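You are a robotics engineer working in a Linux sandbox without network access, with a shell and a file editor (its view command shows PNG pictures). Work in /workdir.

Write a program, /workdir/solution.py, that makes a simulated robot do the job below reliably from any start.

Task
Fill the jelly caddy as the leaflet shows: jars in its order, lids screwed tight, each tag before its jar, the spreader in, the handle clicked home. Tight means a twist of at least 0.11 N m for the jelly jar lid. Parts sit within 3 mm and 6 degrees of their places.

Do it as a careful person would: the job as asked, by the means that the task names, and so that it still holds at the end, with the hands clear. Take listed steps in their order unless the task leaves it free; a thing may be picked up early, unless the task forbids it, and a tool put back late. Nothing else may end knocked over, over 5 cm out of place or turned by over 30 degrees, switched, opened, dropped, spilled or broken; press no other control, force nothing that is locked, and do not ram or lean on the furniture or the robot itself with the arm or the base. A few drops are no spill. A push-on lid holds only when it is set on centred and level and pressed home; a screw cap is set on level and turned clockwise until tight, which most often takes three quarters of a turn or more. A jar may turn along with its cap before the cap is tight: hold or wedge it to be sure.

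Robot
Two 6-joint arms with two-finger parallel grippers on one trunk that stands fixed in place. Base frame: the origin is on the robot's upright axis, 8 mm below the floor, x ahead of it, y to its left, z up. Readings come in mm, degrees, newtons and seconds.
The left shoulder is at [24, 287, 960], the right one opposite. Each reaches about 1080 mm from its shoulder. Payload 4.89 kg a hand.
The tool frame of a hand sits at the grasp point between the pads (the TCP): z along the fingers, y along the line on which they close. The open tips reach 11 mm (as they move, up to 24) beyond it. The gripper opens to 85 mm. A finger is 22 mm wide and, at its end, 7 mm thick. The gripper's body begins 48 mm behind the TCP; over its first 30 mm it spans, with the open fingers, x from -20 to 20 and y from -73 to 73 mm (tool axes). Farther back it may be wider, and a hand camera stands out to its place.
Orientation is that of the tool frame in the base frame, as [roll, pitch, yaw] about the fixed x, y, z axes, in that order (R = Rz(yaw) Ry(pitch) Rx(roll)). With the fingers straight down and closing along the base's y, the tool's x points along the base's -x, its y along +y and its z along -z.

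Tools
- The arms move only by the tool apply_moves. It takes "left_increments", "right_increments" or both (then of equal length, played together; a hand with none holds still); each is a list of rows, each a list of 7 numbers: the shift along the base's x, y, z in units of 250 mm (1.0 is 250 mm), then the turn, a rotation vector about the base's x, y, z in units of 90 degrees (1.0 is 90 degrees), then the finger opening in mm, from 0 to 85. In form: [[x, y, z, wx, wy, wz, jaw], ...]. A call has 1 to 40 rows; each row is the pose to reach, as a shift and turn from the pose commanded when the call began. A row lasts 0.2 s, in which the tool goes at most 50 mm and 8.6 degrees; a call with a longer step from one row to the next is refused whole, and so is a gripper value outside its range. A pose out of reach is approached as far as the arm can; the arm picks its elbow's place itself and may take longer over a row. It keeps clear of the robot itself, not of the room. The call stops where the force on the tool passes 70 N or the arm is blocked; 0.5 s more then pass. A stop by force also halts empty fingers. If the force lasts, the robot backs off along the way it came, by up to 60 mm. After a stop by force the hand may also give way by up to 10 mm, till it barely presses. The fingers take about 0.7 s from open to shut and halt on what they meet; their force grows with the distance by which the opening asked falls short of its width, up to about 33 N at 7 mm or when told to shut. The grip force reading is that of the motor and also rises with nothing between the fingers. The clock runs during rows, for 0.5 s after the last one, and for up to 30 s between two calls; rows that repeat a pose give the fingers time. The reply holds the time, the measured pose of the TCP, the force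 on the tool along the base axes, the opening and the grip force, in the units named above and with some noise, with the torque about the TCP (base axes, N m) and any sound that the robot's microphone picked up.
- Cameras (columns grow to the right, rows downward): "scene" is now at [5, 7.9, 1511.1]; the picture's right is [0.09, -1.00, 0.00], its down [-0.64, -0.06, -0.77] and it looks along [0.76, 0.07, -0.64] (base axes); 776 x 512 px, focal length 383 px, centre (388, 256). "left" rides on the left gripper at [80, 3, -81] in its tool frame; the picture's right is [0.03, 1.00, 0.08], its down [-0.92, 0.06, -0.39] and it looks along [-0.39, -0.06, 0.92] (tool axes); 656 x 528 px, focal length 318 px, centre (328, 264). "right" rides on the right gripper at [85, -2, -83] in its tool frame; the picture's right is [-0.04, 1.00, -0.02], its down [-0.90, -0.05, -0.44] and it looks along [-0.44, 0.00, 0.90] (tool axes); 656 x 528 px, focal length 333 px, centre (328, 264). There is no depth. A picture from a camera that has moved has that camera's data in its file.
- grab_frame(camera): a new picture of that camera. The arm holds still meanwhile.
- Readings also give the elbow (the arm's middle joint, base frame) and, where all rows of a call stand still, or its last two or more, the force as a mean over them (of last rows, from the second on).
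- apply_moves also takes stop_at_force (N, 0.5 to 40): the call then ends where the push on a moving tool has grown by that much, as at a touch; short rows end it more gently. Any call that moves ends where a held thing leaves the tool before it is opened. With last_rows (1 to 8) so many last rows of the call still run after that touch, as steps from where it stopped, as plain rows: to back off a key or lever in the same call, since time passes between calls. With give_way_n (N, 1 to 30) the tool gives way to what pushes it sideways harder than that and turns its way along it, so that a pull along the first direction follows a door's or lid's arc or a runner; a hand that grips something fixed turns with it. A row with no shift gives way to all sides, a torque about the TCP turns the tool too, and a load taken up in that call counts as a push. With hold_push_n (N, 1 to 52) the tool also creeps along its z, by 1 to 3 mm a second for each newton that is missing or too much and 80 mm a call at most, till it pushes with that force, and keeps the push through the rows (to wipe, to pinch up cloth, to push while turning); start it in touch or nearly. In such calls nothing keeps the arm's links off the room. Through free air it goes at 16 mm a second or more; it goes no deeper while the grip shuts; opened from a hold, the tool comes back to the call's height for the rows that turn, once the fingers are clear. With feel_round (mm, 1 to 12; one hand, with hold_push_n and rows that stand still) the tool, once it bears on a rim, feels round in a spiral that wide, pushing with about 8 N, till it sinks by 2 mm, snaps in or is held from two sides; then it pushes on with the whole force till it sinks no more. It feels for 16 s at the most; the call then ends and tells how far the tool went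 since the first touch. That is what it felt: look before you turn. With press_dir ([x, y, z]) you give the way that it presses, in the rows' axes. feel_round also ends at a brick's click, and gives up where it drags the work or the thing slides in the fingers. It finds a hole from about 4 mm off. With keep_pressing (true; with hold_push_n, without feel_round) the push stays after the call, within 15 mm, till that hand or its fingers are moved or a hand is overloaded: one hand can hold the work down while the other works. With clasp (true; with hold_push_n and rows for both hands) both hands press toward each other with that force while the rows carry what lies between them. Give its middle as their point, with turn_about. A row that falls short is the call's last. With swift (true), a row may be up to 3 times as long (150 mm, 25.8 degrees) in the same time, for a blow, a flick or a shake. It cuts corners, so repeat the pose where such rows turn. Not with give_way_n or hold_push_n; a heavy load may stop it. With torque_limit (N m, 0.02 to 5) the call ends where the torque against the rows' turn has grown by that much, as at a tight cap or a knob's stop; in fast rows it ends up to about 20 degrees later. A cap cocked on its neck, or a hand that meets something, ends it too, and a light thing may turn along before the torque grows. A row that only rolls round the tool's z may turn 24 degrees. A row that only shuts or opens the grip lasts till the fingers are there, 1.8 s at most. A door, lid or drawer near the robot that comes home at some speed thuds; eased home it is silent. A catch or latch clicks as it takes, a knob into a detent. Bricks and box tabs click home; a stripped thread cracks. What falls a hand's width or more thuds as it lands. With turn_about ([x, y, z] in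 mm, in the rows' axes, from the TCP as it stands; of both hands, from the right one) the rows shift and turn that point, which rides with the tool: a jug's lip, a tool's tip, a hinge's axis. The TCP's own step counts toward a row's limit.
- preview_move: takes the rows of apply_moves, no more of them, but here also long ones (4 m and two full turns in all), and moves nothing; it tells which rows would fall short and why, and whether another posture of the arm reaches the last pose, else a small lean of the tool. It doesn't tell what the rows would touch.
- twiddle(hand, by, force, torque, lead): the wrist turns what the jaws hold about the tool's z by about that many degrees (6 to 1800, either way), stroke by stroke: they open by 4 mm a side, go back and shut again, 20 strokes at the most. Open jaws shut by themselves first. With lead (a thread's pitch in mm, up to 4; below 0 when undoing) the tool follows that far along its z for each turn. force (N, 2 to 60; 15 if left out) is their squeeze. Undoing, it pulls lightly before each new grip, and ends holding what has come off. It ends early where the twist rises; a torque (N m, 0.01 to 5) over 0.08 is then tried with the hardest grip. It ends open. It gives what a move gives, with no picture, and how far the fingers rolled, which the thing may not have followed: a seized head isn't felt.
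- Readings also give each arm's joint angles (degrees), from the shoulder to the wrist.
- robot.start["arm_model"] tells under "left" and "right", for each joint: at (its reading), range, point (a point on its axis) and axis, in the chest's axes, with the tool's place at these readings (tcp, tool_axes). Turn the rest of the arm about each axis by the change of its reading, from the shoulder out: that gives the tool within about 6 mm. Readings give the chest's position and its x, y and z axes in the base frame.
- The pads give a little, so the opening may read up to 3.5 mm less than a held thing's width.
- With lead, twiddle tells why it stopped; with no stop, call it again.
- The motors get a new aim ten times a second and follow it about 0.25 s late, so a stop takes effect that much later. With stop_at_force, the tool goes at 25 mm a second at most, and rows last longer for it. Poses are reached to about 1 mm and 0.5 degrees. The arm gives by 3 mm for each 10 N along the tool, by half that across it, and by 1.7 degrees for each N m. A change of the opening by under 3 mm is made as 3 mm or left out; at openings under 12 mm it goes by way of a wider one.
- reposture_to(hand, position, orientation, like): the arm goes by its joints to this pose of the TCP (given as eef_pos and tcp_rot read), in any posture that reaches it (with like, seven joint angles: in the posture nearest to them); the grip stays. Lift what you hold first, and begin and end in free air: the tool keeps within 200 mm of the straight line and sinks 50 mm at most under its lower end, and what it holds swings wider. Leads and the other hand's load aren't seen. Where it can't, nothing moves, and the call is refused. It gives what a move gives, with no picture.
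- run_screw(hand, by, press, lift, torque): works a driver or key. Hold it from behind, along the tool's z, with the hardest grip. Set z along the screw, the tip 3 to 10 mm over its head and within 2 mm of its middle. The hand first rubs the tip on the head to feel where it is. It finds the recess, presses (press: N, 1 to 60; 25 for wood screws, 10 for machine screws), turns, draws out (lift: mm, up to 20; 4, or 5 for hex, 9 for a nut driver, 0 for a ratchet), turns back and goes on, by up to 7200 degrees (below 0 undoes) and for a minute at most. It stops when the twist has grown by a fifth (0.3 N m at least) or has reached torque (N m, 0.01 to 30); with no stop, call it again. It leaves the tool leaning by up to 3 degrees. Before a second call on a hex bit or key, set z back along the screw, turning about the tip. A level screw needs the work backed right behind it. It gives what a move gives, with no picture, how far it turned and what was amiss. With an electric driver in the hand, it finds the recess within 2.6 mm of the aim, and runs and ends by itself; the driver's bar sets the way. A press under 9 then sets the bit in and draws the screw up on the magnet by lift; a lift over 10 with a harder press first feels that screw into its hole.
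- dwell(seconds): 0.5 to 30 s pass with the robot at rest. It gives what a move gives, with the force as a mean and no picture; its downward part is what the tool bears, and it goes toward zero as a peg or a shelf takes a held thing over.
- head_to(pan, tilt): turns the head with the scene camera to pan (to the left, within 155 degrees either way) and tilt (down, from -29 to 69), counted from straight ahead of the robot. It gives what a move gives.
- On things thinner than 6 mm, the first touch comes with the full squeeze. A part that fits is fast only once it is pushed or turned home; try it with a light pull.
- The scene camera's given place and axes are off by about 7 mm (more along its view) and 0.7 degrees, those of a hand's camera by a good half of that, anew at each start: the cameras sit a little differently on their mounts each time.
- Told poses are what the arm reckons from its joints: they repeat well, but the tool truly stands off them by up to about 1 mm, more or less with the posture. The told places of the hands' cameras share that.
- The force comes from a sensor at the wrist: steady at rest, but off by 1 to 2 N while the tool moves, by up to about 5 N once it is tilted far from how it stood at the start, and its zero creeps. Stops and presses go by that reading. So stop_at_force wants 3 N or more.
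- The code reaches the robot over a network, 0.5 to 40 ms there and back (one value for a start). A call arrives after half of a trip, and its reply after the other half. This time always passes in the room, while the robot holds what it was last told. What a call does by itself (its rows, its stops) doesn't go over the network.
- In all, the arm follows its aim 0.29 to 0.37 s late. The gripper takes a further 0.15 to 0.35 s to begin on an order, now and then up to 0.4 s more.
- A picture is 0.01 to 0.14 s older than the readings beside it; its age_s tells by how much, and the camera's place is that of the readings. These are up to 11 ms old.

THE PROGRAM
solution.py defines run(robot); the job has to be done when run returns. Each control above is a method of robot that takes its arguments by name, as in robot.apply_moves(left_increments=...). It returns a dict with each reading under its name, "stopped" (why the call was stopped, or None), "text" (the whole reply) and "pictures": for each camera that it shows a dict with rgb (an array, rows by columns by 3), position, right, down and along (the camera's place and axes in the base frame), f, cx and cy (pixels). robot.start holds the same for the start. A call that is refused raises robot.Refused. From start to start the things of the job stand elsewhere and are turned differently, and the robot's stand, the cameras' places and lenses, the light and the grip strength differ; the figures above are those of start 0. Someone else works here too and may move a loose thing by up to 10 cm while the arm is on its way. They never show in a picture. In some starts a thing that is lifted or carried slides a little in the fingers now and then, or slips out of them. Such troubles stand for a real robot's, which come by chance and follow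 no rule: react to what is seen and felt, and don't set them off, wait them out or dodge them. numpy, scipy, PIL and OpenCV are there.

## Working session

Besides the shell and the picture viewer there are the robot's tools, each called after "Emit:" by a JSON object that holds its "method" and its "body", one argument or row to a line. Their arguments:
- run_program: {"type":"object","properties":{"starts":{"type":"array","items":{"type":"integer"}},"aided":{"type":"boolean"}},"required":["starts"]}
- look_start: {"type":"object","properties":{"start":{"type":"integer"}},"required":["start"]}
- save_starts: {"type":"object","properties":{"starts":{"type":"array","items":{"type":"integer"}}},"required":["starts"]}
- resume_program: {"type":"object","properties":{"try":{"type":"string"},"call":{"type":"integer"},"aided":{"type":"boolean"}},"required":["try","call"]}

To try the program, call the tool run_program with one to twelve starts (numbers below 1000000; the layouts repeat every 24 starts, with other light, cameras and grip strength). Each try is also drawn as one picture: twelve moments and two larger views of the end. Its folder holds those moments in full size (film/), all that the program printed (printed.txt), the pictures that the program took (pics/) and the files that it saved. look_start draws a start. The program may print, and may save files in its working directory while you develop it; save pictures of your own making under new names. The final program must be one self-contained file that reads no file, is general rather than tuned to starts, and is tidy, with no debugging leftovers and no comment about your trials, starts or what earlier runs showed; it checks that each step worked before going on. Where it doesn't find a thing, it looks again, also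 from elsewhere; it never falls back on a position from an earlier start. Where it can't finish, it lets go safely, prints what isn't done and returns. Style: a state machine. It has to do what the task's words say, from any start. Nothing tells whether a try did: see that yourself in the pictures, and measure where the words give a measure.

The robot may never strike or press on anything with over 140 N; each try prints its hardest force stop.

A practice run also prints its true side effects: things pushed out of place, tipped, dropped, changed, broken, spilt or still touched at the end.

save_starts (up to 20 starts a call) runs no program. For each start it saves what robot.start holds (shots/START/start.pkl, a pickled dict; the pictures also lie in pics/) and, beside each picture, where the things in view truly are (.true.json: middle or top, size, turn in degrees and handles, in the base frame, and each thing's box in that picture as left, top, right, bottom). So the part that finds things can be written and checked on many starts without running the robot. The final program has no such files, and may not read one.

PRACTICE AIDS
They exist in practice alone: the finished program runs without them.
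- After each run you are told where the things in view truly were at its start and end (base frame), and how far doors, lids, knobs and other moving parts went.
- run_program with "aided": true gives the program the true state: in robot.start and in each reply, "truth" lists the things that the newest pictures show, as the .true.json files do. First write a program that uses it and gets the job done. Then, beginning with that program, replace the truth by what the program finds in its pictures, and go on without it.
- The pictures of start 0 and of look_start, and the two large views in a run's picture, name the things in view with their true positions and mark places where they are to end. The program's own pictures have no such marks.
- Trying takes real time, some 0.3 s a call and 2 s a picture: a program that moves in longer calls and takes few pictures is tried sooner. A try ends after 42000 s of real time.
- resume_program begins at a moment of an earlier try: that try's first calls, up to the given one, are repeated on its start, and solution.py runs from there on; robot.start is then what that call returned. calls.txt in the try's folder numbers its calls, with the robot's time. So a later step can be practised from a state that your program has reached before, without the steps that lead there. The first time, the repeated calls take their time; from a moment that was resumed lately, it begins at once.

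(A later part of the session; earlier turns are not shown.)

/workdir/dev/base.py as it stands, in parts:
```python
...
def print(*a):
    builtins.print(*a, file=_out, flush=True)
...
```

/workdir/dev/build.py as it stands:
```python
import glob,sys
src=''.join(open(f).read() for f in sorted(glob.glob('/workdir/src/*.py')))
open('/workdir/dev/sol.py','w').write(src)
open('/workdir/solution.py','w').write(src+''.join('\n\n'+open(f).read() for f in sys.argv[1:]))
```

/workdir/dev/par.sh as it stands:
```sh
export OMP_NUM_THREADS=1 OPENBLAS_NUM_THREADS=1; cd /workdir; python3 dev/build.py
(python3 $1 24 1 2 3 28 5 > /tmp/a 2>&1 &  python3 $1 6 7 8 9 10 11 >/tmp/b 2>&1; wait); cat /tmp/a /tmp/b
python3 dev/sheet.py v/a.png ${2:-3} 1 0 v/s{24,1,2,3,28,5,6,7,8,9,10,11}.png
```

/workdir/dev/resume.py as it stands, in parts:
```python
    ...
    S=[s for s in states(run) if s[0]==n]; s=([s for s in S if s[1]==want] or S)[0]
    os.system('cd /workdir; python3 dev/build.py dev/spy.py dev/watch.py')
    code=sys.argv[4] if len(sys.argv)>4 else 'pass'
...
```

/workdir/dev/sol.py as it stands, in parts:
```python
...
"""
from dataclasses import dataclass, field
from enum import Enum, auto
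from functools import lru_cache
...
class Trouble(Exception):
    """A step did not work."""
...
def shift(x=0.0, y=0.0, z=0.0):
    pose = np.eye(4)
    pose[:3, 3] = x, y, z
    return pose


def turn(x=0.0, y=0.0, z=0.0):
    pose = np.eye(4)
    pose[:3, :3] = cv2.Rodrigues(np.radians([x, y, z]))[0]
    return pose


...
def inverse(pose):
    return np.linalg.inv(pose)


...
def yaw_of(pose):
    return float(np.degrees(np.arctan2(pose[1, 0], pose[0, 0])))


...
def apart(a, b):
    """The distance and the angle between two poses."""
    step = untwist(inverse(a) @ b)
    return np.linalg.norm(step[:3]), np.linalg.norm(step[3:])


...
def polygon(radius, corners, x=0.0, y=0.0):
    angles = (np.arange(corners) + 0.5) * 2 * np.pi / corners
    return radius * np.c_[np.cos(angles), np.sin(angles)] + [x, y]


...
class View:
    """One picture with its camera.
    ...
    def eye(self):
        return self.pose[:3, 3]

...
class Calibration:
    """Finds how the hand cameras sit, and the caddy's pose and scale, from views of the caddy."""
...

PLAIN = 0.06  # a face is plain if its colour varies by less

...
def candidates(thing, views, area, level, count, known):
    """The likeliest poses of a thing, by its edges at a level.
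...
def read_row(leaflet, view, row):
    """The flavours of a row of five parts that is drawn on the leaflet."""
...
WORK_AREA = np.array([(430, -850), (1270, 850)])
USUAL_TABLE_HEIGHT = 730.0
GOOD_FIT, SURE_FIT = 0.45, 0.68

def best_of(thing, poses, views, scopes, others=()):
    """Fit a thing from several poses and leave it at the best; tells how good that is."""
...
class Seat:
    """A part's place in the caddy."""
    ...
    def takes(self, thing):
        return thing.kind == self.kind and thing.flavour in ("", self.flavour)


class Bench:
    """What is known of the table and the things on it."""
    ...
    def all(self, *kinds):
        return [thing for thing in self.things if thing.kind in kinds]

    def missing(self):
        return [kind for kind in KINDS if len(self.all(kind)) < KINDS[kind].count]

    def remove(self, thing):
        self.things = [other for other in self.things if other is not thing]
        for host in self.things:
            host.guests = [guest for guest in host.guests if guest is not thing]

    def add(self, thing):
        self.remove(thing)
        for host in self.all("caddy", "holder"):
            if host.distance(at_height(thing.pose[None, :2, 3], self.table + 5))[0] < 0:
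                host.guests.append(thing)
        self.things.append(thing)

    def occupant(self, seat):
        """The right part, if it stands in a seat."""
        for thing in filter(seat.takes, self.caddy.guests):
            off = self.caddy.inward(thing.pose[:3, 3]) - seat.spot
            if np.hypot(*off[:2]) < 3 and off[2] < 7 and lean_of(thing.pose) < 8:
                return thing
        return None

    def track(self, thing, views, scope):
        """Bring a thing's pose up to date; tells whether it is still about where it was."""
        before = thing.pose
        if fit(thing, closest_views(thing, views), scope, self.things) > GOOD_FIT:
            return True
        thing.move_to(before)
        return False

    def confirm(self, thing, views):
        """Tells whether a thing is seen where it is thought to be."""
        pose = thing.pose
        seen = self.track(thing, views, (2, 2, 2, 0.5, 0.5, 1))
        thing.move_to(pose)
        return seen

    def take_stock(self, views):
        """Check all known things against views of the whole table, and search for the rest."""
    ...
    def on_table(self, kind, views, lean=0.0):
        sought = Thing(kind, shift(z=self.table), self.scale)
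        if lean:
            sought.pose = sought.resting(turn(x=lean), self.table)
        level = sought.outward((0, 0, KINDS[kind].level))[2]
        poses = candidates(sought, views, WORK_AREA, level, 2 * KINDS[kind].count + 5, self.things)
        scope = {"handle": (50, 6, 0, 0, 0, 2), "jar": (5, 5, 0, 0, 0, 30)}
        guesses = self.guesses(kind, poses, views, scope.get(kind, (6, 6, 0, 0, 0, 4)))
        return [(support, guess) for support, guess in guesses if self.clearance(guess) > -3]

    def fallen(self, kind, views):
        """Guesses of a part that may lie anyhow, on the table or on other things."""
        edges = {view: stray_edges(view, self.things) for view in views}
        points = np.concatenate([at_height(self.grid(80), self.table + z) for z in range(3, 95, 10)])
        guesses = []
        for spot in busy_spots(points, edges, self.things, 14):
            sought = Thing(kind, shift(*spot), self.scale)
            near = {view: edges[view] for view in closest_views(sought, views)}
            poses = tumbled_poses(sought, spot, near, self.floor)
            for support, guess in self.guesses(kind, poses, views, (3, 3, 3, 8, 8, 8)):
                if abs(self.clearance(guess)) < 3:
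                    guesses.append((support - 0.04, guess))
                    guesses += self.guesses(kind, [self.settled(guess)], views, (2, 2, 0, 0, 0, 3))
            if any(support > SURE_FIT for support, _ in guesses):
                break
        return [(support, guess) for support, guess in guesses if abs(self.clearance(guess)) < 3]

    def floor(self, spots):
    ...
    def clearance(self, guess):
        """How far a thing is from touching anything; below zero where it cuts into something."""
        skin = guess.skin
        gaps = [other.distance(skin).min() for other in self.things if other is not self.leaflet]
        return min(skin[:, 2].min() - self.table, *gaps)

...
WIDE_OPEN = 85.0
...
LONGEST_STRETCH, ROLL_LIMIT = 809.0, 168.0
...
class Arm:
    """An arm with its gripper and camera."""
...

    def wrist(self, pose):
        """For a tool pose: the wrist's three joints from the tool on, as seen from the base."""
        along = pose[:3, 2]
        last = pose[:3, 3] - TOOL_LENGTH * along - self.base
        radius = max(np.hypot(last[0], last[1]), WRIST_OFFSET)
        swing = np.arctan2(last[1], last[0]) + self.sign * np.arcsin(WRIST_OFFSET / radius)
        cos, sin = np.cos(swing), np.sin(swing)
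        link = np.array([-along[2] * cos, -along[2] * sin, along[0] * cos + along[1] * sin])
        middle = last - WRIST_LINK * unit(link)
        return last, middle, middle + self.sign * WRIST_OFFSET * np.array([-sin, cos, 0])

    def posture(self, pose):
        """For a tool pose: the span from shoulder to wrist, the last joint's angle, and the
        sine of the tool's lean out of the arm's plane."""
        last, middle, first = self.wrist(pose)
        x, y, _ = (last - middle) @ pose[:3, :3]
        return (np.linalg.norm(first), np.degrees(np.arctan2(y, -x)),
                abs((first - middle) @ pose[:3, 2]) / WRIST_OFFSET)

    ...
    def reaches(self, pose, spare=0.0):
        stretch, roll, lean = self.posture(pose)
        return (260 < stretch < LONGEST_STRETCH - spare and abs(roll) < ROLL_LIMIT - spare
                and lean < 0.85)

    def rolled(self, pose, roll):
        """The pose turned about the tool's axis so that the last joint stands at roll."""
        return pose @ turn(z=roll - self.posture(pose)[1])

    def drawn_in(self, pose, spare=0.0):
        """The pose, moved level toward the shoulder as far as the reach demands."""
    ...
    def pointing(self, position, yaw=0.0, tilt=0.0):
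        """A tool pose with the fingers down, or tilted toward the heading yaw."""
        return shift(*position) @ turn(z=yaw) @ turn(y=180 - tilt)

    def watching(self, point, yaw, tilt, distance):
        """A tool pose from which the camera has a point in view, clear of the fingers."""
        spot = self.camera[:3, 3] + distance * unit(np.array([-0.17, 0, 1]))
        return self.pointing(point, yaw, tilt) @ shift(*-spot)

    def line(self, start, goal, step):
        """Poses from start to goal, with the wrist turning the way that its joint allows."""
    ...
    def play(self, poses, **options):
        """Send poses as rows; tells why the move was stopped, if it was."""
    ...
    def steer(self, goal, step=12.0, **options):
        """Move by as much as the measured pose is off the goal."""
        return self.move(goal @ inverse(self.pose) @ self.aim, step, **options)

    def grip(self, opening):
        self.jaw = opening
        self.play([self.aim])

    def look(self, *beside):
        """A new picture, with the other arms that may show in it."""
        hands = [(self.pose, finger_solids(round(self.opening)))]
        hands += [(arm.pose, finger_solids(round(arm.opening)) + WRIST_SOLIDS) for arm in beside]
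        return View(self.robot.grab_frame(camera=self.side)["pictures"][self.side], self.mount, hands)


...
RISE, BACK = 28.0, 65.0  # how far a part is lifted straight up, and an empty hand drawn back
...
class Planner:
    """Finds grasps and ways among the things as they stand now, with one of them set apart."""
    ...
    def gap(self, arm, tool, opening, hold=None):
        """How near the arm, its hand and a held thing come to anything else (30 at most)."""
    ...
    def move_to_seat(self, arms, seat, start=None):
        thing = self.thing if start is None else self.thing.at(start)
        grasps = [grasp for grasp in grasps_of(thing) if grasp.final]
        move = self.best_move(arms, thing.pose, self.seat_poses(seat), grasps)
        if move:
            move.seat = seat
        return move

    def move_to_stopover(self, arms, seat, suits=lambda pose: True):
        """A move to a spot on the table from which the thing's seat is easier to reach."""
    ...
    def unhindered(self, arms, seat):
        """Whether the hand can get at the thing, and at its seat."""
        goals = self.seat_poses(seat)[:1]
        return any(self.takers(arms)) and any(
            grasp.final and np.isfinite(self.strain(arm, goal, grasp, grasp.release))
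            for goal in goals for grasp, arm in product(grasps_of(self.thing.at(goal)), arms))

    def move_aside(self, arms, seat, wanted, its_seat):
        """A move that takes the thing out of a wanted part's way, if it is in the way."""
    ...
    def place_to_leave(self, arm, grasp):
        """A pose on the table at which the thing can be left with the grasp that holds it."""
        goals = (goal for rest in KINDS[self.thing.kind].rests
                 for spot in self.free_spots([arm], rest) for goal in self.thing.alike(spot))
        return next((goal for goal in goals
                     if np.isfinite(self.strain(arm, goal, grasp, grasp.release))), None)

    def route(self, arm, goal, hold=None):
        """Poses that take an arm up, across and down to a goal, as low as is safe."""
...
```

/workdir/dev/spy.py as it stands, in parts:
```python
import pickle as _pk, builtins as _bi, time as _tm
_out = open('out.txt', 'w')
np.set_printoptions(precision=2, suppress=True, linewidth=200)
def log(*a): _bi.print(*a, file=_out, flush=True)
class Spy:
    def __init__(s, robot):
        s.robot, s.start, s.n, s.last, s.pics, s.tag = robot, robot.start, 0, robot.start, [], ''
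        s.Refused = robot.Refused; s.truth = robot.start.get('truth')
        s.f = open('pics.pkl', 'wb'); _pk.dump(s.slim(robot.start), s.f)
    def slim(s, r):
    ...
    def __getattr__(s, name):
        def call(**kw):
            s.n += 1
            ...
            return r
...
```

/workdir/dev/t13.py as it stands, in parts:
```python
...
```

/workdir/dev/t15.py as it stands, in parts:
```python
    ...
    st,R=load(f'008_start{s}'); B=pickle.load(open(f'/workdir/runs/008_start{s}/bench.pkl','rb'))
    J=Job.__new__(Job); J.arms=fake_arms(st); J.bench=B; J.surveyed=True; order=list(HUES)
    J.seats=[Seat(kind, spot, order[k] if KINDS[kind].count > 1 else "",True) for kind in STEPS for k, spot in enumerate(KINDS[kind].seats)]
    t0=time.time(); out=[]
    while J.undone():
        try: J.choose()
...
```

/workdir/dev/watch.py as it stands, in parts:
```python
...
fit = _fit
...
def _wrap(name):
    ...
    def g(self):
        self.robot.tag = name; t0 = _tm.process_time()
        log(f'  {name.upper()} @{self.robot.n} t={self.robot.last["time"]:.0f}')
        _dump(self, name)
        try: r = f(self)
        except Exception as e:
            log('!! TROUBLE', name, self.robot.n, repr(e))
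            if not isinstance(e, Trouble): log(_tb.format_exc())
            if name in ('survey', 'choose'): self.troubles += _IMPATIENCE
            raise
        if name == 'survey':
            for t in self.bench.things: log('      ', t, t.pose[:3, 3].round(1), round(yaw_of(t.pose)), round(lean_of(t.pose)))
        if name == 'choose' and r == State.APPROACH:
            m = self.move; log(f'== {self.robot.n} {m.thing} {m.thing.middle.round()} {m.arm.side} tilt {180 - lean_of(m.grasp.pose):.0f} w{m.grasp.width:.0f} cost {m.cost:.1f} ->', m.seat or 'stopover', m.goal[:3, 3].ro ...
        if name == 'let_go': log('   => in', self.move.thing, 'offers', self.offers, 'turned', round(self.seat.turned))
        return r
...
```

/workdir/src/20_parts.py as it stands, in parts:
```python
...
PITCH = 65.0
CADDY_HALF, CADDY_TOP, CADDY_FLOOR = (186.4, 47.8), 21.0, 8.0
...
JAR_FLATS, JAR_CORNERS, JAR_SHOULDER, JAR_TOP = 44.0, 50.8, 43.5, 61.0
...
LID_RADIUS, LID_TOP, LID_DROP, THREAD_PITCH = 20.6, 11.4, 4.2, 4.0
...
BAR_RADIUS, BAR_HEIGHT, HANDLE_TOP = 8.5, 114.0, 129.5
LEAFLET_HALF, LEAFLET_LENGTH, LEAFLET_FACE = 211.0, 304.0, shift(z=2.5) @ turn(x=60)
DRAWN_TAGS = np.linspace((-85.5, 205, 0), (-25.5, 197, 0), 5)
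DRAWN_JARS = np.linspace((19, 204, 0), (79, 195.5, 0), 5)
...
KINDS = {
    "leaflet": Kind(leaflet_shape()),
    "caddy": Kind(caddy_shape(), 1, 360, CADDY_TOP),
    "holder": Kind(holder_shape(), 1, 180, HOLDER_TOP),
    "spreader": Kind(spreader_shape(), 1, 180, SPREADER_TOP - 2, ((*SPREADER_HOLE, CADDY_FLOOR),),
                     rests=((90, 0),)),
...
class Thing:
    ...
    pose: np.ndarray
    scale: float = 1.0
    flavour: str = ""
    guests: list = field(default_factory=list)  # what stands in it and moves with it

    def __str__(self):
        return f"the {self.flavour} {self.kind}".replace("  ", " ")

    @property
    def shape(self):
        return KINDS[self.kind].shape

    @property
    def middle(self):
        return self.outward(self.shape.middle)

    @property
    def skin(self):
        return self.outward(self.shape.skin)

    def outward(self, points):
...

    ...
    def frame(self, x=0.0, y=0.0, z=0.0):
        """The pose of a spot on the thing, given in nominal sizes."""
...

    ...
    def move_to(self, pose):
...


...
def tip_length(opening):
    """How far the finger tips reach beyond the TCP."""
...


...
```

```bash
cd /workdir && cat > src/70_job.py <<'E'


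# ---------------------------------------------------------------- the job

STEPS = ("tag", "jar", "lid", "spreader", "handle")
BINDING_TORQUE, TIGHT_TORQUE = 0.06, 0.19
LEAST_TURN, MOST_TURN, TIGHTENING_TURN = 150, 1200, 60
MOST_MOVES, MOST_TROUBLES = 50, 16
# Sideways offsets with which a part is offered to its seat, one after the other.
OFFERS = np.r_[[(0, 0), (0, 0)], polygon(0.9, 6), polygon(1.8, 10)]
# Where a hand looks over the table from: x, distance to its own side, tilt and wrist angle.
SURVEY_STATIONS = ((520, 130, -5, 0), (740, 130, -10, 0), (800, 130, 20, 0), (930, 40, 25, 150),
                   (930, 380, 25, 150), (820, 450, 20, 0), (740, 450, -10, 0), (520, 450, -5, 0))


def thread(tool, angle, step=8.0):
    """Tool poses that follow a lid's thread through an angle."""
    angles = np.linspace(0, angle, int(np.ceil(abs(angle) / step)) + 1)[1:]
    return [tool @ shift(z=THREAD_PITCH * part / 360) @ turn(z=part) for part in angles]


def close_looks(arm, point):
    """Poses from which an arm's camera sees a point from near by and from all sides."""
    over = arm.drawn_in(arm.pointing(point + (0, 50 * arm.sign, 175)), 5)
    return [arm.rolled(over, 0), arm.rolled(over, -125), arm.rolled(over, 125),
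            arm.pointing(point + (-40, 170 * arm.sign, 180), -75 * arm.sign, 28),
            arm.pointing(point + (-130, 0, 170), 0, 30),
            arm.pointing(point + (-60, 60 * arm.sign, 175), 0, -20)]


class State(Enum):
    FIND_CADDY = auto()
    CALIBRATE = auto()
    READ_LEAFLET = auto()
    SURVEY = auto()
    CHOOSE = auto()
    APPROACH = auto()
    GRASP = auto()
    CARRY = auto()
    SET_DOWN = auto()
    ALIGN = auto()
    INSERT = auto()
    SCREW = auto()
    TIGHTEN = auto()
    LET_GO = auto()
    PRESS = auto()
    RECOVER = auto()
    FINISH = auto()


class Job:
    """The state machine. Each state has a method of its name that returns the next state."""

    def __init__(self, robot):
        self.robot = robot
        self.arms = [Arm(robot, "right"), Arm(robot, "left")]
        self.caddy, self.leaflet = Thing("caddy", np.eye(4)), Thing("leaflet", np.eye(4))
        self.bench = None
        self.seats = []
        self.seat = None  # the seat that is being filled
        self.move = None  # the pick and place that is under way
        self.hold = None  # the held part's pose in the tool frame
        self.doubt = None  # a spot that needs a close look before the work goes on
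        self.checked = False  # whether nothing was touched since the last survey
        self.idle_twist = 0.0  # what the wrist reads when it twists nothing
        self.moves = self.offers = self.troubles = 0

    def run(self, state):
        while state:
            try:
                state = getattr(self, state.name.lower())()
            except (Trouble, self.robot.Refused) as trouble:
                print(f"{state.name}: {trouble}")
                self.troubles += 1
                state = {State.FINISH: None, State.RECOVER: State.FINISH}.get(state, State.RECOVER)

    # ------------------------------------------------------------ moving about

    def other(self, arm):
        return self.arms[arm is self.arms[0]]

    def go(self, arm, goal):
        goal = arm.drawn_in(goal, 1)
        if not self.bench:
            poses = arm.line(arm.aim, goal, 35)
        elif self.hold is not None and arm is self.move.arm:
            poses = Planner(self.bench, self.move.thing).route(arm, goal, self.hold)
        else:
            poses = Planner(self.bench).route(arm, goal)
        stopped = arm.play(poses)
        if stopped or apart(arm.pose, goal)[0] > 10:
            raise Trouble(f"the {arm.side} arm did not arrive: {stopped or 'it fell short'}")

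    def park(self, arm):
        rest = arm.pointing((430, 700 * arm.sign, 1080))
        if apart(arm.pose, rest)[0] > 10:
            self.go(arm, rest)
        arm.jaw = WIDE_OPEN

    def travel(self, arm, goal):
        """Take an arm to a goal, with the other one out of its way."""
        self.park(self.other(arm))
        self.go(arm, goal)

    def look_from(self, arm, pose):
        self.travel(arm, pose)
        return arm.look()

    def elsewhere(self):
        """A shift that makes the looks after each trouble new ones."""
        dice = np.random.default_rng(self.troubles)
        return dice.uniform((-50, -50, 0), (20, 50, 30)) * (self.troubles > 0)

    # ------------------------------------------------------------ getting to know the table

    def find_caddy(self):
        self.bench = None
        for arm in self.arms:
            self.park(arm)
            arm.mount[:] = np.eye(4)
        self.robot.head_to(pan=float(self.elsewhere()[1] / 3), tilt=40.0)
        views = [View(self.robot.grab_frame(camera="scene")["pictures"]["scene"], np.eye(4))]
        height = ROUGH_TABLE_HEIGHT + self.elsewhere()[1] / 2
        self.caddy = Thing("caddy", shift(z=height))
        poses = candidates(self.caddy, views, WORK_AREA, height + CADDY_TOP, 4, [])
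        if best_of(self.caddy, poses, views, [(15, 15, 15, 0, 0, 3)]) < GOOD_FIT:
            raise Trouble("the caddy is not to be seen")
        poses = [shift(x, y, height) @ turn(z=-90)
                 for x, y in product(range(900, 1201, 100), range(-500, 501, 100))]
        scopes = [(80, 80, 0, 0, 0, 25), (20, 20, 15, 0, 0, 6)]
        if best_of(self.leaflet, poses, views, scopes) < GOOD_FIT:
            raise Trouble("the leaflet is not to be seen")
        return State.CALIBRATE

    def calibrate(self):
        caddy = self.caddy
        top = np.r_[caddy.middle[:2], ROUGH_TABLE_HEIGHT + CADDY_TOP] + self.elsewhere() / 2
        views = [self.look_from(arm, pose) for arm in self.arms for pose in close_looks(arm, top)]
        for seen in (views[:1], views[::3]):
            for _ in range(2):
                look_alikes = [shift(*caddy.outward((PITCH * k, 0, 0))) @ turn(z=yaw)
                               for k in (-1, 0, 1) for yaw in yaw_of(caddy.pose) + np.r_[0, 180]]
                best_of(caddy, look_alikes, seen, [(30, 30, 35, 0, 0, 4), (8, 8, 12, 0.7, 0.7, 1)])
            agreement = min(Calibration(caddy, [arm.mount for arm in self.arms]).run(views))
        if agreement < GOOD_FIT:
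            raise Trouble("the views of the caddy do not agree")
        self.bench = Bench(caddy, self.leaflet)
        return State.READ_LEAFLET

    def read_leaflet(self):
        leaflet, readings = self.leaflet, []
        leaflet.pose[2, 3] = self.bench.table
        for arm, distance in zip(self.arms, (380, 300)):
            point = leaflet.outward(carry(LEAFLET_FACE, (0, 170, 0))) + self.elsewhere() / 2
            view = self.look_from(arm, arm.watching(point, yaw_of(leaflet.pose) + 90, 45, distance))
            scopes = [(50, 35, 0, 0, 0, 6), (10, 10, 0, 0, 0, 2)]
            if best_of(leaflet, [leaflet.pose], [view], scopes) > GOOD_FIT:
                readings += [read_row(leaflet, view, row) for row in (DRAWN_TAGS, DRAWN_JARS)]
        order = max(filter(None, readings), key=readings.count, default=None)
        if not order or readings.count(order) < 2:
            raise Trouble("the leaflet could not be read")
        print("The leaflet shows:", ", ".join(order))
        self.seats = [Seat(kind, spot, order[k] if KINDS[kind].count > 1 else "",
                           fastened=kind not in ("lid", "handle"))
                      for kind in STEPS for k, spot in enumerate(KINDS[kind].seats)]
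        return State.SURVEY

    def survey(self):
        bench, planner, views = self.bench, Planner(self.bench), []
        for arm in sorted(self.arms, key=lambda arm: -arm.pose[0, 3]):
            if arm.jaw < WIDE_OPEN:
                self.park(arm)
            poses = [arm.pointing((x, y * arm.sign, bench.table + 270), 0, tilt)
                     for x, y, tilt, _ in SURVEY_STATIONS]
            poses = [arm.rolled(pose, roll * arm.sign) if roll else pose
                     for pose, (*_, roll) in zip(poses, SURVEY_STATIONS)]
            if self.doubt is not None:
                poses += close_looks(arm, np.r_[self.doubt[:2], bench.table + 30])
            for pose in poses:
                pose = arm.drawn_in(shift(*self.elsewhere()) @ pose, 5)
                if arm.reaches(pose) and planner.gap(arm, pose, WIDE_OPEN) > 20:
                    views.append(self.look_from(arm, pose))
        bench.take_stock(views)
        if bench.missing():
            raise Trouble("not all found: " + ", ".join(bench.missing()))
        self.doubt, self.checked = None, True
        return State.CHOOSE

    # ------------------------------------------------------------ choosing what to do

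    def undone(self):
        return [seat for seat in self.seats if not (seat.fastened and self.bench.occupant(seat))]

    def choose(self):
        undone = self.undone()
        if not undone and not self.checked:
            self.doubt = self.caddy.middle
        if self.doubt is not None:
            return State.SURVEY
        if not undone or self.moves == MOST_MOVES:
            return State.FINISH
        self.checked, self.moves, self.offers = False, self.moves + 1, 0
        if undone[0].kind == "handle" and self.bench.occupant(undone[0]):
            self.seat = undone[0]
            return State.PRESS
        for self.seat, self.move in self.ways_on(undone):
            if self.move:
                return State.APPROACH
        raise Trouble(f"no grasp brings {undone[0]} to its seat")

    def ways_on(self, undone):
        """Seats and moves that would bring the current step on, the most direct first."""
        bench, arms = self.bench, self.arms
        seated = [bench.occupant(seat) for seat in self.seats]
        pairs = [(seat, thing) for seat, thing in product(undone, bench.things)
                 if thing is bench.occupant(seat)
                 or (seat.takes(thing) and thing not in seated and not bench.occupant(seat))]
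        pairs.sort(key=lambda pair: apart(bench.caddy.frame(*pair[0].spot), pair[1].pose)[0])
        due = [(seat, thing) for seat, thing in pairs if seat.kind == undone[0].kind]
        for seat, thing in due:
            yield seat, Planner(bench, thing).move_to_seat(arms, seat)
        for seat, thing in due:
            if Planner(bench, thing).unhindered(arms, seat):
                yield seat, Planner(bench, thing).move_to_stopover(arms, seat)
        for seat, thing in due:
            for part, its_seat in {part: seat for seat, part in pairs if part is not thing}.items():
                yield its_seat, Planner(bench, part).move_aside(arms, its_seat, thing, seat)

    # ------------------------------------------------------------ picking and placing

    def approach(self):
        arm, thing, grasp = self.move.arm, self.move.thing, self.move.grasp
        arm.jaw = grasp.opening
        view = self.look_from(arm, thing.pose @ grasp.pose @ shift(z=-BACK))
        scope = {"lid": (5, 5, 0, 0, 0, 0), "handle": (3, 3, 0, 0, 0, 0.5)}
        if not self.bench.track(thing, [view], scope.get(thing.kind, (4, 4, 0, 0, 0, 3))):
            raise Trouble(f"{thing} is no longer where it was")
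        return State.GRASP

    def grasp(self):
        arm, thing, grasp, seat = self.move.arm, self.move.thing, self.move.grasp, self.seat
        goal = thing.pose @ grasp.pose
        if not arm.move(goal @ shift(z=-5), 4, stop_at_force=7):
            arm.steer(goal, 1.5, stop_at_force=7)
        if apart(arm.pose, goal)[0] > 2.5:
            raise Trouble(f"the hand met something on its way to {thing}")
        arm.grip(0)
        if not self.grips():
            raise Trouble(f"the fingers missed {thing}")
        if seat.turned and thing is self.bench.occupant(seat):
            return State.SCREW
        self.hold = inverse(arm.pose) @ thing.pose
        self.hold[1, 3] = inverse(grasp.pose)[1, 3]
        self.bench.remove(thing)
        for listener in self.arms:
            listener.heard.clear()
        return State.CARRY

    def grips(self):
        return self.move.arm.jaw == 0 and abs(self.move.arm.opening - self.move.grasp.width) < 3.7

    def check_grip(self):
        if not self.grips():
            raise Trouble(f"{self.move.thing} slipped out of the fingers")

    def carry(self):
        arm, thing = self.move.arm, self.move.thing
        raised = shift(z=RISE) @ arm.aim
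        if arm.move(raised, 5, stop_at_force=15) or arm.move(raised @ shift(z=-BACK), 15):
            raise Trouble(f"{thing} could not be lifted: {arm.reply['stopped']}")
        self.check_grip()
        hover = shift(z=RISE) @ self.move.goal @ inverse(self.hold)
        self.travel(arm, hover @ shift(z=-BACK))
        self.check_grip()
        if arm.move(hover, 5, stop_at_force=7):
            raise Trouble(f"{thing} was stopped on its way down")
        return State.ALIGN if self.move.seat else State.SET_DOWN

    def measure_hold(self, views):
        """See how the part sits in the fingers, as it may have slid in them."""
        arm, thing = self.move.arm, self.move.thing
        self.check_grip()
        pads = arm.pose @ shift(z=tip_length(arm.opening) - 8)
        spin = 6 if thing.kind == "handle" else 0.7
        for scope in ((5, 1, 5, spin, 6, 0.7), (14, 1, 14, 3 * spin, 30, 2)):
            thing.pose = arm.pose @ self.hold
            support = fit(thing, views, scope, self.bench.things, pads)
            if support > 0.6:
                break
        if support < 0.3:
            raise Trouble(f"{thing} does not sit in the fingers as it should")
        self.hold = inverse(arm.pose) @ thing.pose

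    def placing(self):
        """The tool pose that brings the held part to its goal; a round one keeps its heading."""
        goal, thing = self.move.goal, self.move.thing
        if thing.kind == "lid":
            goal = goal @ turn(z=yaw_of(inverse(goal) @ thing.pose))
        return goal @ inverse(self.hold)

    def set_down(self):
        arm = self.move.arm
        self.measure_hold([arm.look()])
        goal = self.placing()
        if not arm.steer(shift(z=4) @ goal, 4, stop_at_force=5):
            arm.steer(shift(z=-5) @ goal, 0.6, stop_at_force=3)
        return State.LET_GO

    def align(self):
        arm, thing, caddy, bench = self.move.arm, self.move.thing, self.caddy, self.bench
        in_caddy, view = inverse(caddy.pose) @ self.move.goal, arm.look()
        thing.pose = arm.pose @ self.hold
        seen = self.see_caddy(view, (8, 8, 1, 0, 0, 3))
        if seen is None:
            raise Trouble("the caddy is no longer where it was")
        caddy.move_to(seen)
        self.move.goal = seen @ in_caddy
        self.measure_hold([view, *self.side_views()])
        caddy.move_to(shift(z=bench.table - seen[2, 3]) @ seen)
        return State.INSERT

    def see_caddy(self, view, scope):
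        """The caddy's pose as one view shows it behind the held part, if it does."""
        caddy, before = self.caddy, self.caddy.pose
        support = fit(caddy, [view], scope, [*self.bench.things, self.move.thing], grow=2)
        seen = caddy.pose if support > GOOD_FIT else None
        caddy.move_to(before)
        return seen

    def side_views(self):
        """The free hand's view of the held part, set right by the caddy, if it can get one."""
        worker, witness = self.move.arm, self.other(self.move.arm)
        lookout = Planner(self.bench, self.move.thing).lookout(witness, worker, self.seat)
        if lookout is None:
            return []
        with suppress(Trouble, self.robot.Refused):
            self.go(witness, lookout)
        view = witness.look(worker)
        self.park(witness)
        seen = self.see_caddy(view, (3, 3, 2, 0, 0, 0.5))
        if seen is None:
            return []
        view.told = self.caddy.pose @ inverse(seen) @ view.told
        return [view]

    def insert(self):
        arm, thing, depth = self.move.arm, self.move.thing, KINDS[self.seat.kind].depth
        goal = shift(*OFFERS[self.offers]) @ self.placing()
        creep, touch = (0.6, 3.5) if thing.kind == "lid" else (1, 5)
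        for height, step, force in ((depth + 8, 4, 5), (depth + 5, 2, 5), (depth + 2.5, 2, 5),
                                    (-4, creep, touch)):
            if arm.steer(shift(z=height) @ goal, step, stop_at_force=force):
                break
        self.check_grip()
        if arm.pose[2, 3] - goal[2, 3] < 2.2:
            self.seat.turned = 0.0
            self.seat.fastened = thing.kind not in ("lid", "handle")
            return State.SCREW if thing.kind == "lid" else State.LET_GO
        self.offers += 1
        arm.move(shift(z=goal[2, 3] + depth + 11 - arm.aim[2, 3]) @ arm.aim, 4)
        if self.offers == len(OFFERS):
            raise Trouble(f"{thing} does not go into its seat")
        return State.ALIGN

    def release(self):
        """Open the fingers, with the part at its goal."""
        move = self.move
        sunk = THREAD_PITCH * min(self.seat.turned / 360, 1) if move.seat else 0
        move.thing.pose, self.hold = move.goal @ shift(z=-sunk), None
        self.bench.add(move.thing)
        move.arm.grip(move.grasp.release)

    def let_go(self):
        arm, thing = self.move.arm, self.move.thing
        self.release()
        arm.move(arm.aim @ shift(z=-BACK))
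        if not self.bench.confirm(thing, [arm.look()]):
            raise Trouble(f"{thing} did not stay where it was put")
        self.move = None
        return State.CHOOSE

    # ------------------------------------------------------------ fastening

    def screw(self):
        """Take a new, upright grip on the lid and turn it by a stroke, or until it binds."""
        arm, lid = self.move.arm, self.move.thing
        self.release()
        arm.steer(arm.rolled(lid.pose @ self.move.grasp.pose, 1 - ROLL_LIMIT))
        roll, self.idle_twist = arm.roll, arm.torque[2]
        arm.grip(0)
        self.check_grip()
        binds = arm.play(thread(arm.aim, ROLL_LIMIT - TIGHTENING_TURN - roll),
                         hold_push_n=5, torque_limit=BINDING_TORQUE)
        self.seat.turned += arm.roll - roll
        if self.seat.turned > MOST_TURN:
            self.seat.turned = 0.0
            raise Trouble(f"{self.seat} does not take the thread")
        return State.TIGHTEN if binds else State.SCREW

    def tighten(self):
        """Turn on in small steps, reading the twist at rest after each."""
        arm, seat = self.move.arm, self.seat
        for pose in thread(arm.aim, TIGHTENING_TURN, step=2.5):
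            arm.play([pose, pose])
            seat.turned += 2.5
            if arm.torque[2] - self.idle_twist > TIGHT_TORQUE:
                break
        else:
            return State.SCREW
        if seat.turned < LEAST_TURN:
            arm.play(thread(arm.aim, -seat.turned))
            seat.turned = 0.0
            raise Trouble(f"{seat} was cocked")
        seat.fastened = True
        return State.LET_GO

    def press(self):
        """Push the handle down with shut fingers until it is heard to snap in."""
        bar = self.bench.occupant(self.seat).outward((0, 0, BAR_HEIGHT))
        yaw, reach = yaw_of(self.caddy.pose) + 90, BAR_RADIUS + tip_length(0)
        options = [(arm, shift(z=20) @ arm.pointing(bar, yaw, tilt) @ shift(z=-reach))
                   for tilt, arm in product((0, 10, 20, 30), self.arms)]
        options = [(arm, over) for arm, over in options if arm.reaches(over, 2)]
        if not options:
            raise Trouble("the handle is out of reach")
        arm, over = options[0]
        arm.grip(0)
        self.travel(arm, over)
        if arm.move(shift(z=-28) @ over, 2, stop_at_force=6):
            for force in (25, 35, 50):
                arm.play([arm.aim] * 12, hold_push_n=force, press_dir=[0, 0, -1])
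                self.seat.fastened = any(listener.heard for listener in self.arms)
                if self.seat.fastened:
                    break
        arm.move(shift(z=40) @ arm.pose)
        if not self.seat.fastened:
            raise Trouble("the handle did not click home")
        return State.CHOOSE

    # ------------------------------------------------------------ troubles and the end

    def recover(self):
        """Put down what is still held and draw the hand back, then look again."""
        move = self.move
        if move:
            arm, first_trouble = move.arm, self.doubt is None
            self.doubt = arm.pose[:3, 3]
            if self.hold is not None and arm.opening > 1.5:
                move.grasp = replace(move.grasp, pose=inverse(self.hold))
                move.goal = Planner(self.bench, move.thing).place_to_leave(arm, move.grasp)
                move.seat = None
                if first_trouble and self.grips() and move.goal is not None:
                    return State.CARRY
                arm.move(shift(z=self.bench.table - arm.aim[2, 3]) @ arm.aim, 2, stop_at_force=4)
            self.move = self.hold = None
            arm.grip(min(WIDE_OPEN, max(arm.jaw, arm.opening + 8 * (arm.jaw == 0))))
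            arm.move(arm.aim @ shift(z=-BACK))
        if self.troubles > MOST_TROUBLES:
            return State.FINISH
        return State.SURVEY if self.seats else State.FIND_CADDY

    def finish(self):
        if not self.seats:
            print("Not done: no part is in the caddy.")
        elif self.undone():
            print("Not done:", ", ".join(map(str, self.undone())))
        else:
            print("The caddy is filled.")
        for arm in self.arms:
            self.park(arm)


def run(robot):
    Job(robot).run(State.FIND_CADDY)
E
cat > /tmp/e.py <<'E'
import sys; sys.path.insert(0,'dev'); from ed import *
sub('10',"from dataclasses import dataclass, field\n","from contextlib import suppress\nfrom dataclasses import dataclass, field, replace\n")
sub('45',"USUAL_TABLE_HEIGHT = 730.0","ROUGH_TABLE_HEIGHT = 730.0  # only a first guess for the search; the height is then measured")
sub('40',"PLAIN = 0.06 ","PLAIN = 0.075 ")
sub('50','''    def wrist(self, pose):''','''    @property
    def roll(self):
        return self.posture(self.aim)[1]

    def wrist(self, pose):''')
sub('45','''        pose = thing.pose
        seen = self.track(thing, views, (2, 2, 2, 0.5, 0.5, 1))
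''','''        pose, mouth = thing.pose, thing.outward([(0, 0, JAR_TOP)])
        if thing.kind == "jar" and any(lid.distance(mouth)[0] < 0 for lid in self.all("lid")):
            return True
        seen = self.track(thing, views, (2, 2, 2, 0.5, 0.5, 1))
''')
sub('45','"""Tells whether a thing is seen where it is thought to be."""','"""Tells whether a thing is seen where it is thought to be; a lid stands for its jar."""')
sub('45','''        return [(support, guess) for support, guess in guesses if abs(self.clearance(guess)) < 3]
''','''        return [(support, guess) for support, guess in guesses
                if support > FAIR_FIT and abs(self.clearance(guess)) < 3]
''')
sub('45','GOOD_FIT, SURE_FIT = 0.45, 0.68','GOOD_FIT, FAIR_FIT, SURE_FIT = 0.45, 0.55, 0.68')
sub('dev/watch.py',"""        self.robot.tag = name; t0""","""        m0 = self.move; self.robot.tag = name; t0""")
sub('dev/watch.py',"log('   => in', self.move.thing,","log('   => in', m0.thing,")
sub('dev/t15.py',"J.surveyed=True;","J.checked=True; J.doubt=None; J.moves=0; J.caddy=B.caddy;")
sub('dev/t15.py',"while J.undone():","while J.undone() and J.moves<45:")
E
python3 /tmp/e.py; python3 dev/build.py; awk 'length>100{print FILENAME": "FNR}' src/*.py; time bash dev/par.sh dev/t13.py; time bash dev/par.sh dev/t15.py
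```

```text
src/20_parts.py: 27
src/35_calibration.py: 48
src/40_search.py: 83
src/45_bench.py: 168
src/45_bench.py: 202
src/50_arm.py: 156
src/60_planner.py: 88
src/60_planner.py: 172
src/60_planner.py: 174
src/60_planner.py: 222
src/60_planner.py: 263
24 missing [] 535 38s
1 missing [] 800 35s
2 missing [] 635 34s
3 missing [] 142 33s
28 missing [] 83 34s
5 missing [] 188 31s
6 missing [] 586 37s
7 missing [] 235 36s
8 missing [] 180 36s
9 missing [] 207 32s
10 missing [] 19 34s
11 missing [] 53 32s
Still running in the background as job /tmp/bash_jobs.1000/4cc35a6f77dc (pid 4227).
real	3m33.660s
user	6m56.732s
sys	0m1.848s
```

```bash
tail -12 /tmp/bash_jobs.1000/4cc35a6f77dc/stdout
```

```text
24 tR50:11 tR0:3 tR0:3 tR0:4 tR10:5 jL0:1 jL0:3 jL10:3 jL0:3 jL20:6 lR0:2 lR0:2 lL0:2 lR0:3 lL10*:4 lL0:2 sR0:3 hL22:3 77s
1 tR50:13 tR0:3 tR0:3 tR0:3 tR0:3 jL0:2 jL0:3 jL0:2 jL10:3 jL10:3 lR0:2 lL0:2 lL0:3 lR0:2 hL20*:4 lR20*:4 lR0:2 sR0:3 hL0:2 91s
2 tR0:3 tR0:3 tR10:4 tR0:6 tL10:4 jL0:1 jL0:3 jL10:2 jL10:3 jL0:3 lR0:3 lL0:2 lL0:2 lL0:2 lR20*:4 lL0:2 sR20:4 hL14:2 71s
3 tR0:3 tR0:3 tR0:3 tR0:6 tR0:3 jR0:1 jL0:3 jL30:5 jR10:3 jL20:4 lR0:2 lR0:3 lR0:2 lL30*:5 lL0:2 lR20*:6 lR0:2 sR0:2 hR0:2 106s
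28 tR50:10 tR0:3 tR0:3 tR0:3 tR20:5 jL0:2 jL0:3 jL0:2 jL0:3 jL10:2 lR0:2 lL0:3 lR0:2 lL0:2 lR10*:4 lR0:2 sR0:2 hL28:4 86s
5 tR0:3 tR0:3 tR40:11 tR0:3 tR0:3 jL0:1 jL0:3 jR0:1 jL0:3 jR10:3 lR0:2 lR0:3 lL0:3 lL0:2 hR20*:5 lR40*:9 lL0:3 sR0:3 hR10:2 66s
6 tR0:3 tR50:10 tR0:3 tR0:3 tR0:3 jL0:1 jL10:3 jL10:2 jL10:2 jL0:3 lL0:2 lL0:2 lR0:2 lR0:2 hL10*:3 lL0:3 sR0:2 hL0:2 53s
7 tR0:7 tR10:4 tR0:3 tR0:3 tR0:6 jL20:3 jR0:2 jR10:3 jL20:4 jL50*:14 jL0:3 lL0:3 lR0:2 lL0:4 lR0:2 lR10*:4 lR0:2 sR0:3 hR20:3 95s
8 tR0:3 tR0:3 tR20:7 tR0:3 tR10:7 jL0:1 jL0:3 jL10:2 jL0:3 jL0:3 lR0:2 lR0:2 lL0:2 lL0:3 lR20*:5 lL0:2 sR0:3 hL10:2 94s
9 tR50:10 tR0:3 tR0:2 tR0:2 tR0:3 jL0:2 jL10:3 jR0:1 jR10:2 jL10:4 lR0:2 lR0:2 lL0:2 lR0:2 lL0:3 sR0:2 hR14:2 41s
10 tR10:8 tR0:3 tR0:4 tR0:6 tL0:3 jL0:2 jL10:2 jL0:1 jL10:2 jL10:3 lR0:2 lL0:2 lR0:2 lL0:2 lR0:2 sR0:3 hR0:2 45s
11 tR0:3 tR0:3 tR10:4 tR0:4 tR10:6 jL20:4 jL0:3 jR0:2 jR0:3 jL20:4 lR0:2 lL0:3 lR0:2 lR0:2 hR14*:4 lL40*:11 lR0:5 sR0:3 hR10:2 66s
```

```bash
cd /workdir && cat > /tmp/e.py <<'E'
import sys; sys.path.insert(0,'dev'); from ed import *
sub('70','''        for seat, thing in due:
            yield seat, Planner(bench, thing).move_to_seat(arms, seat)
''','''        direct = [Planner(bench, thing).move_to_seat(arms, seat) for seat, thing in due]
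        for move in sorted(filter(None, direct), key=lambda move: move.cost):
            yield move.seat, move
''')
E
python3 /tmp/e.py; python3 dev/build.py dev/spy.py dev/watch.py; python3 -c "import solution" ; rm -f out.txt states.pkl
```

```text
(no output)
```

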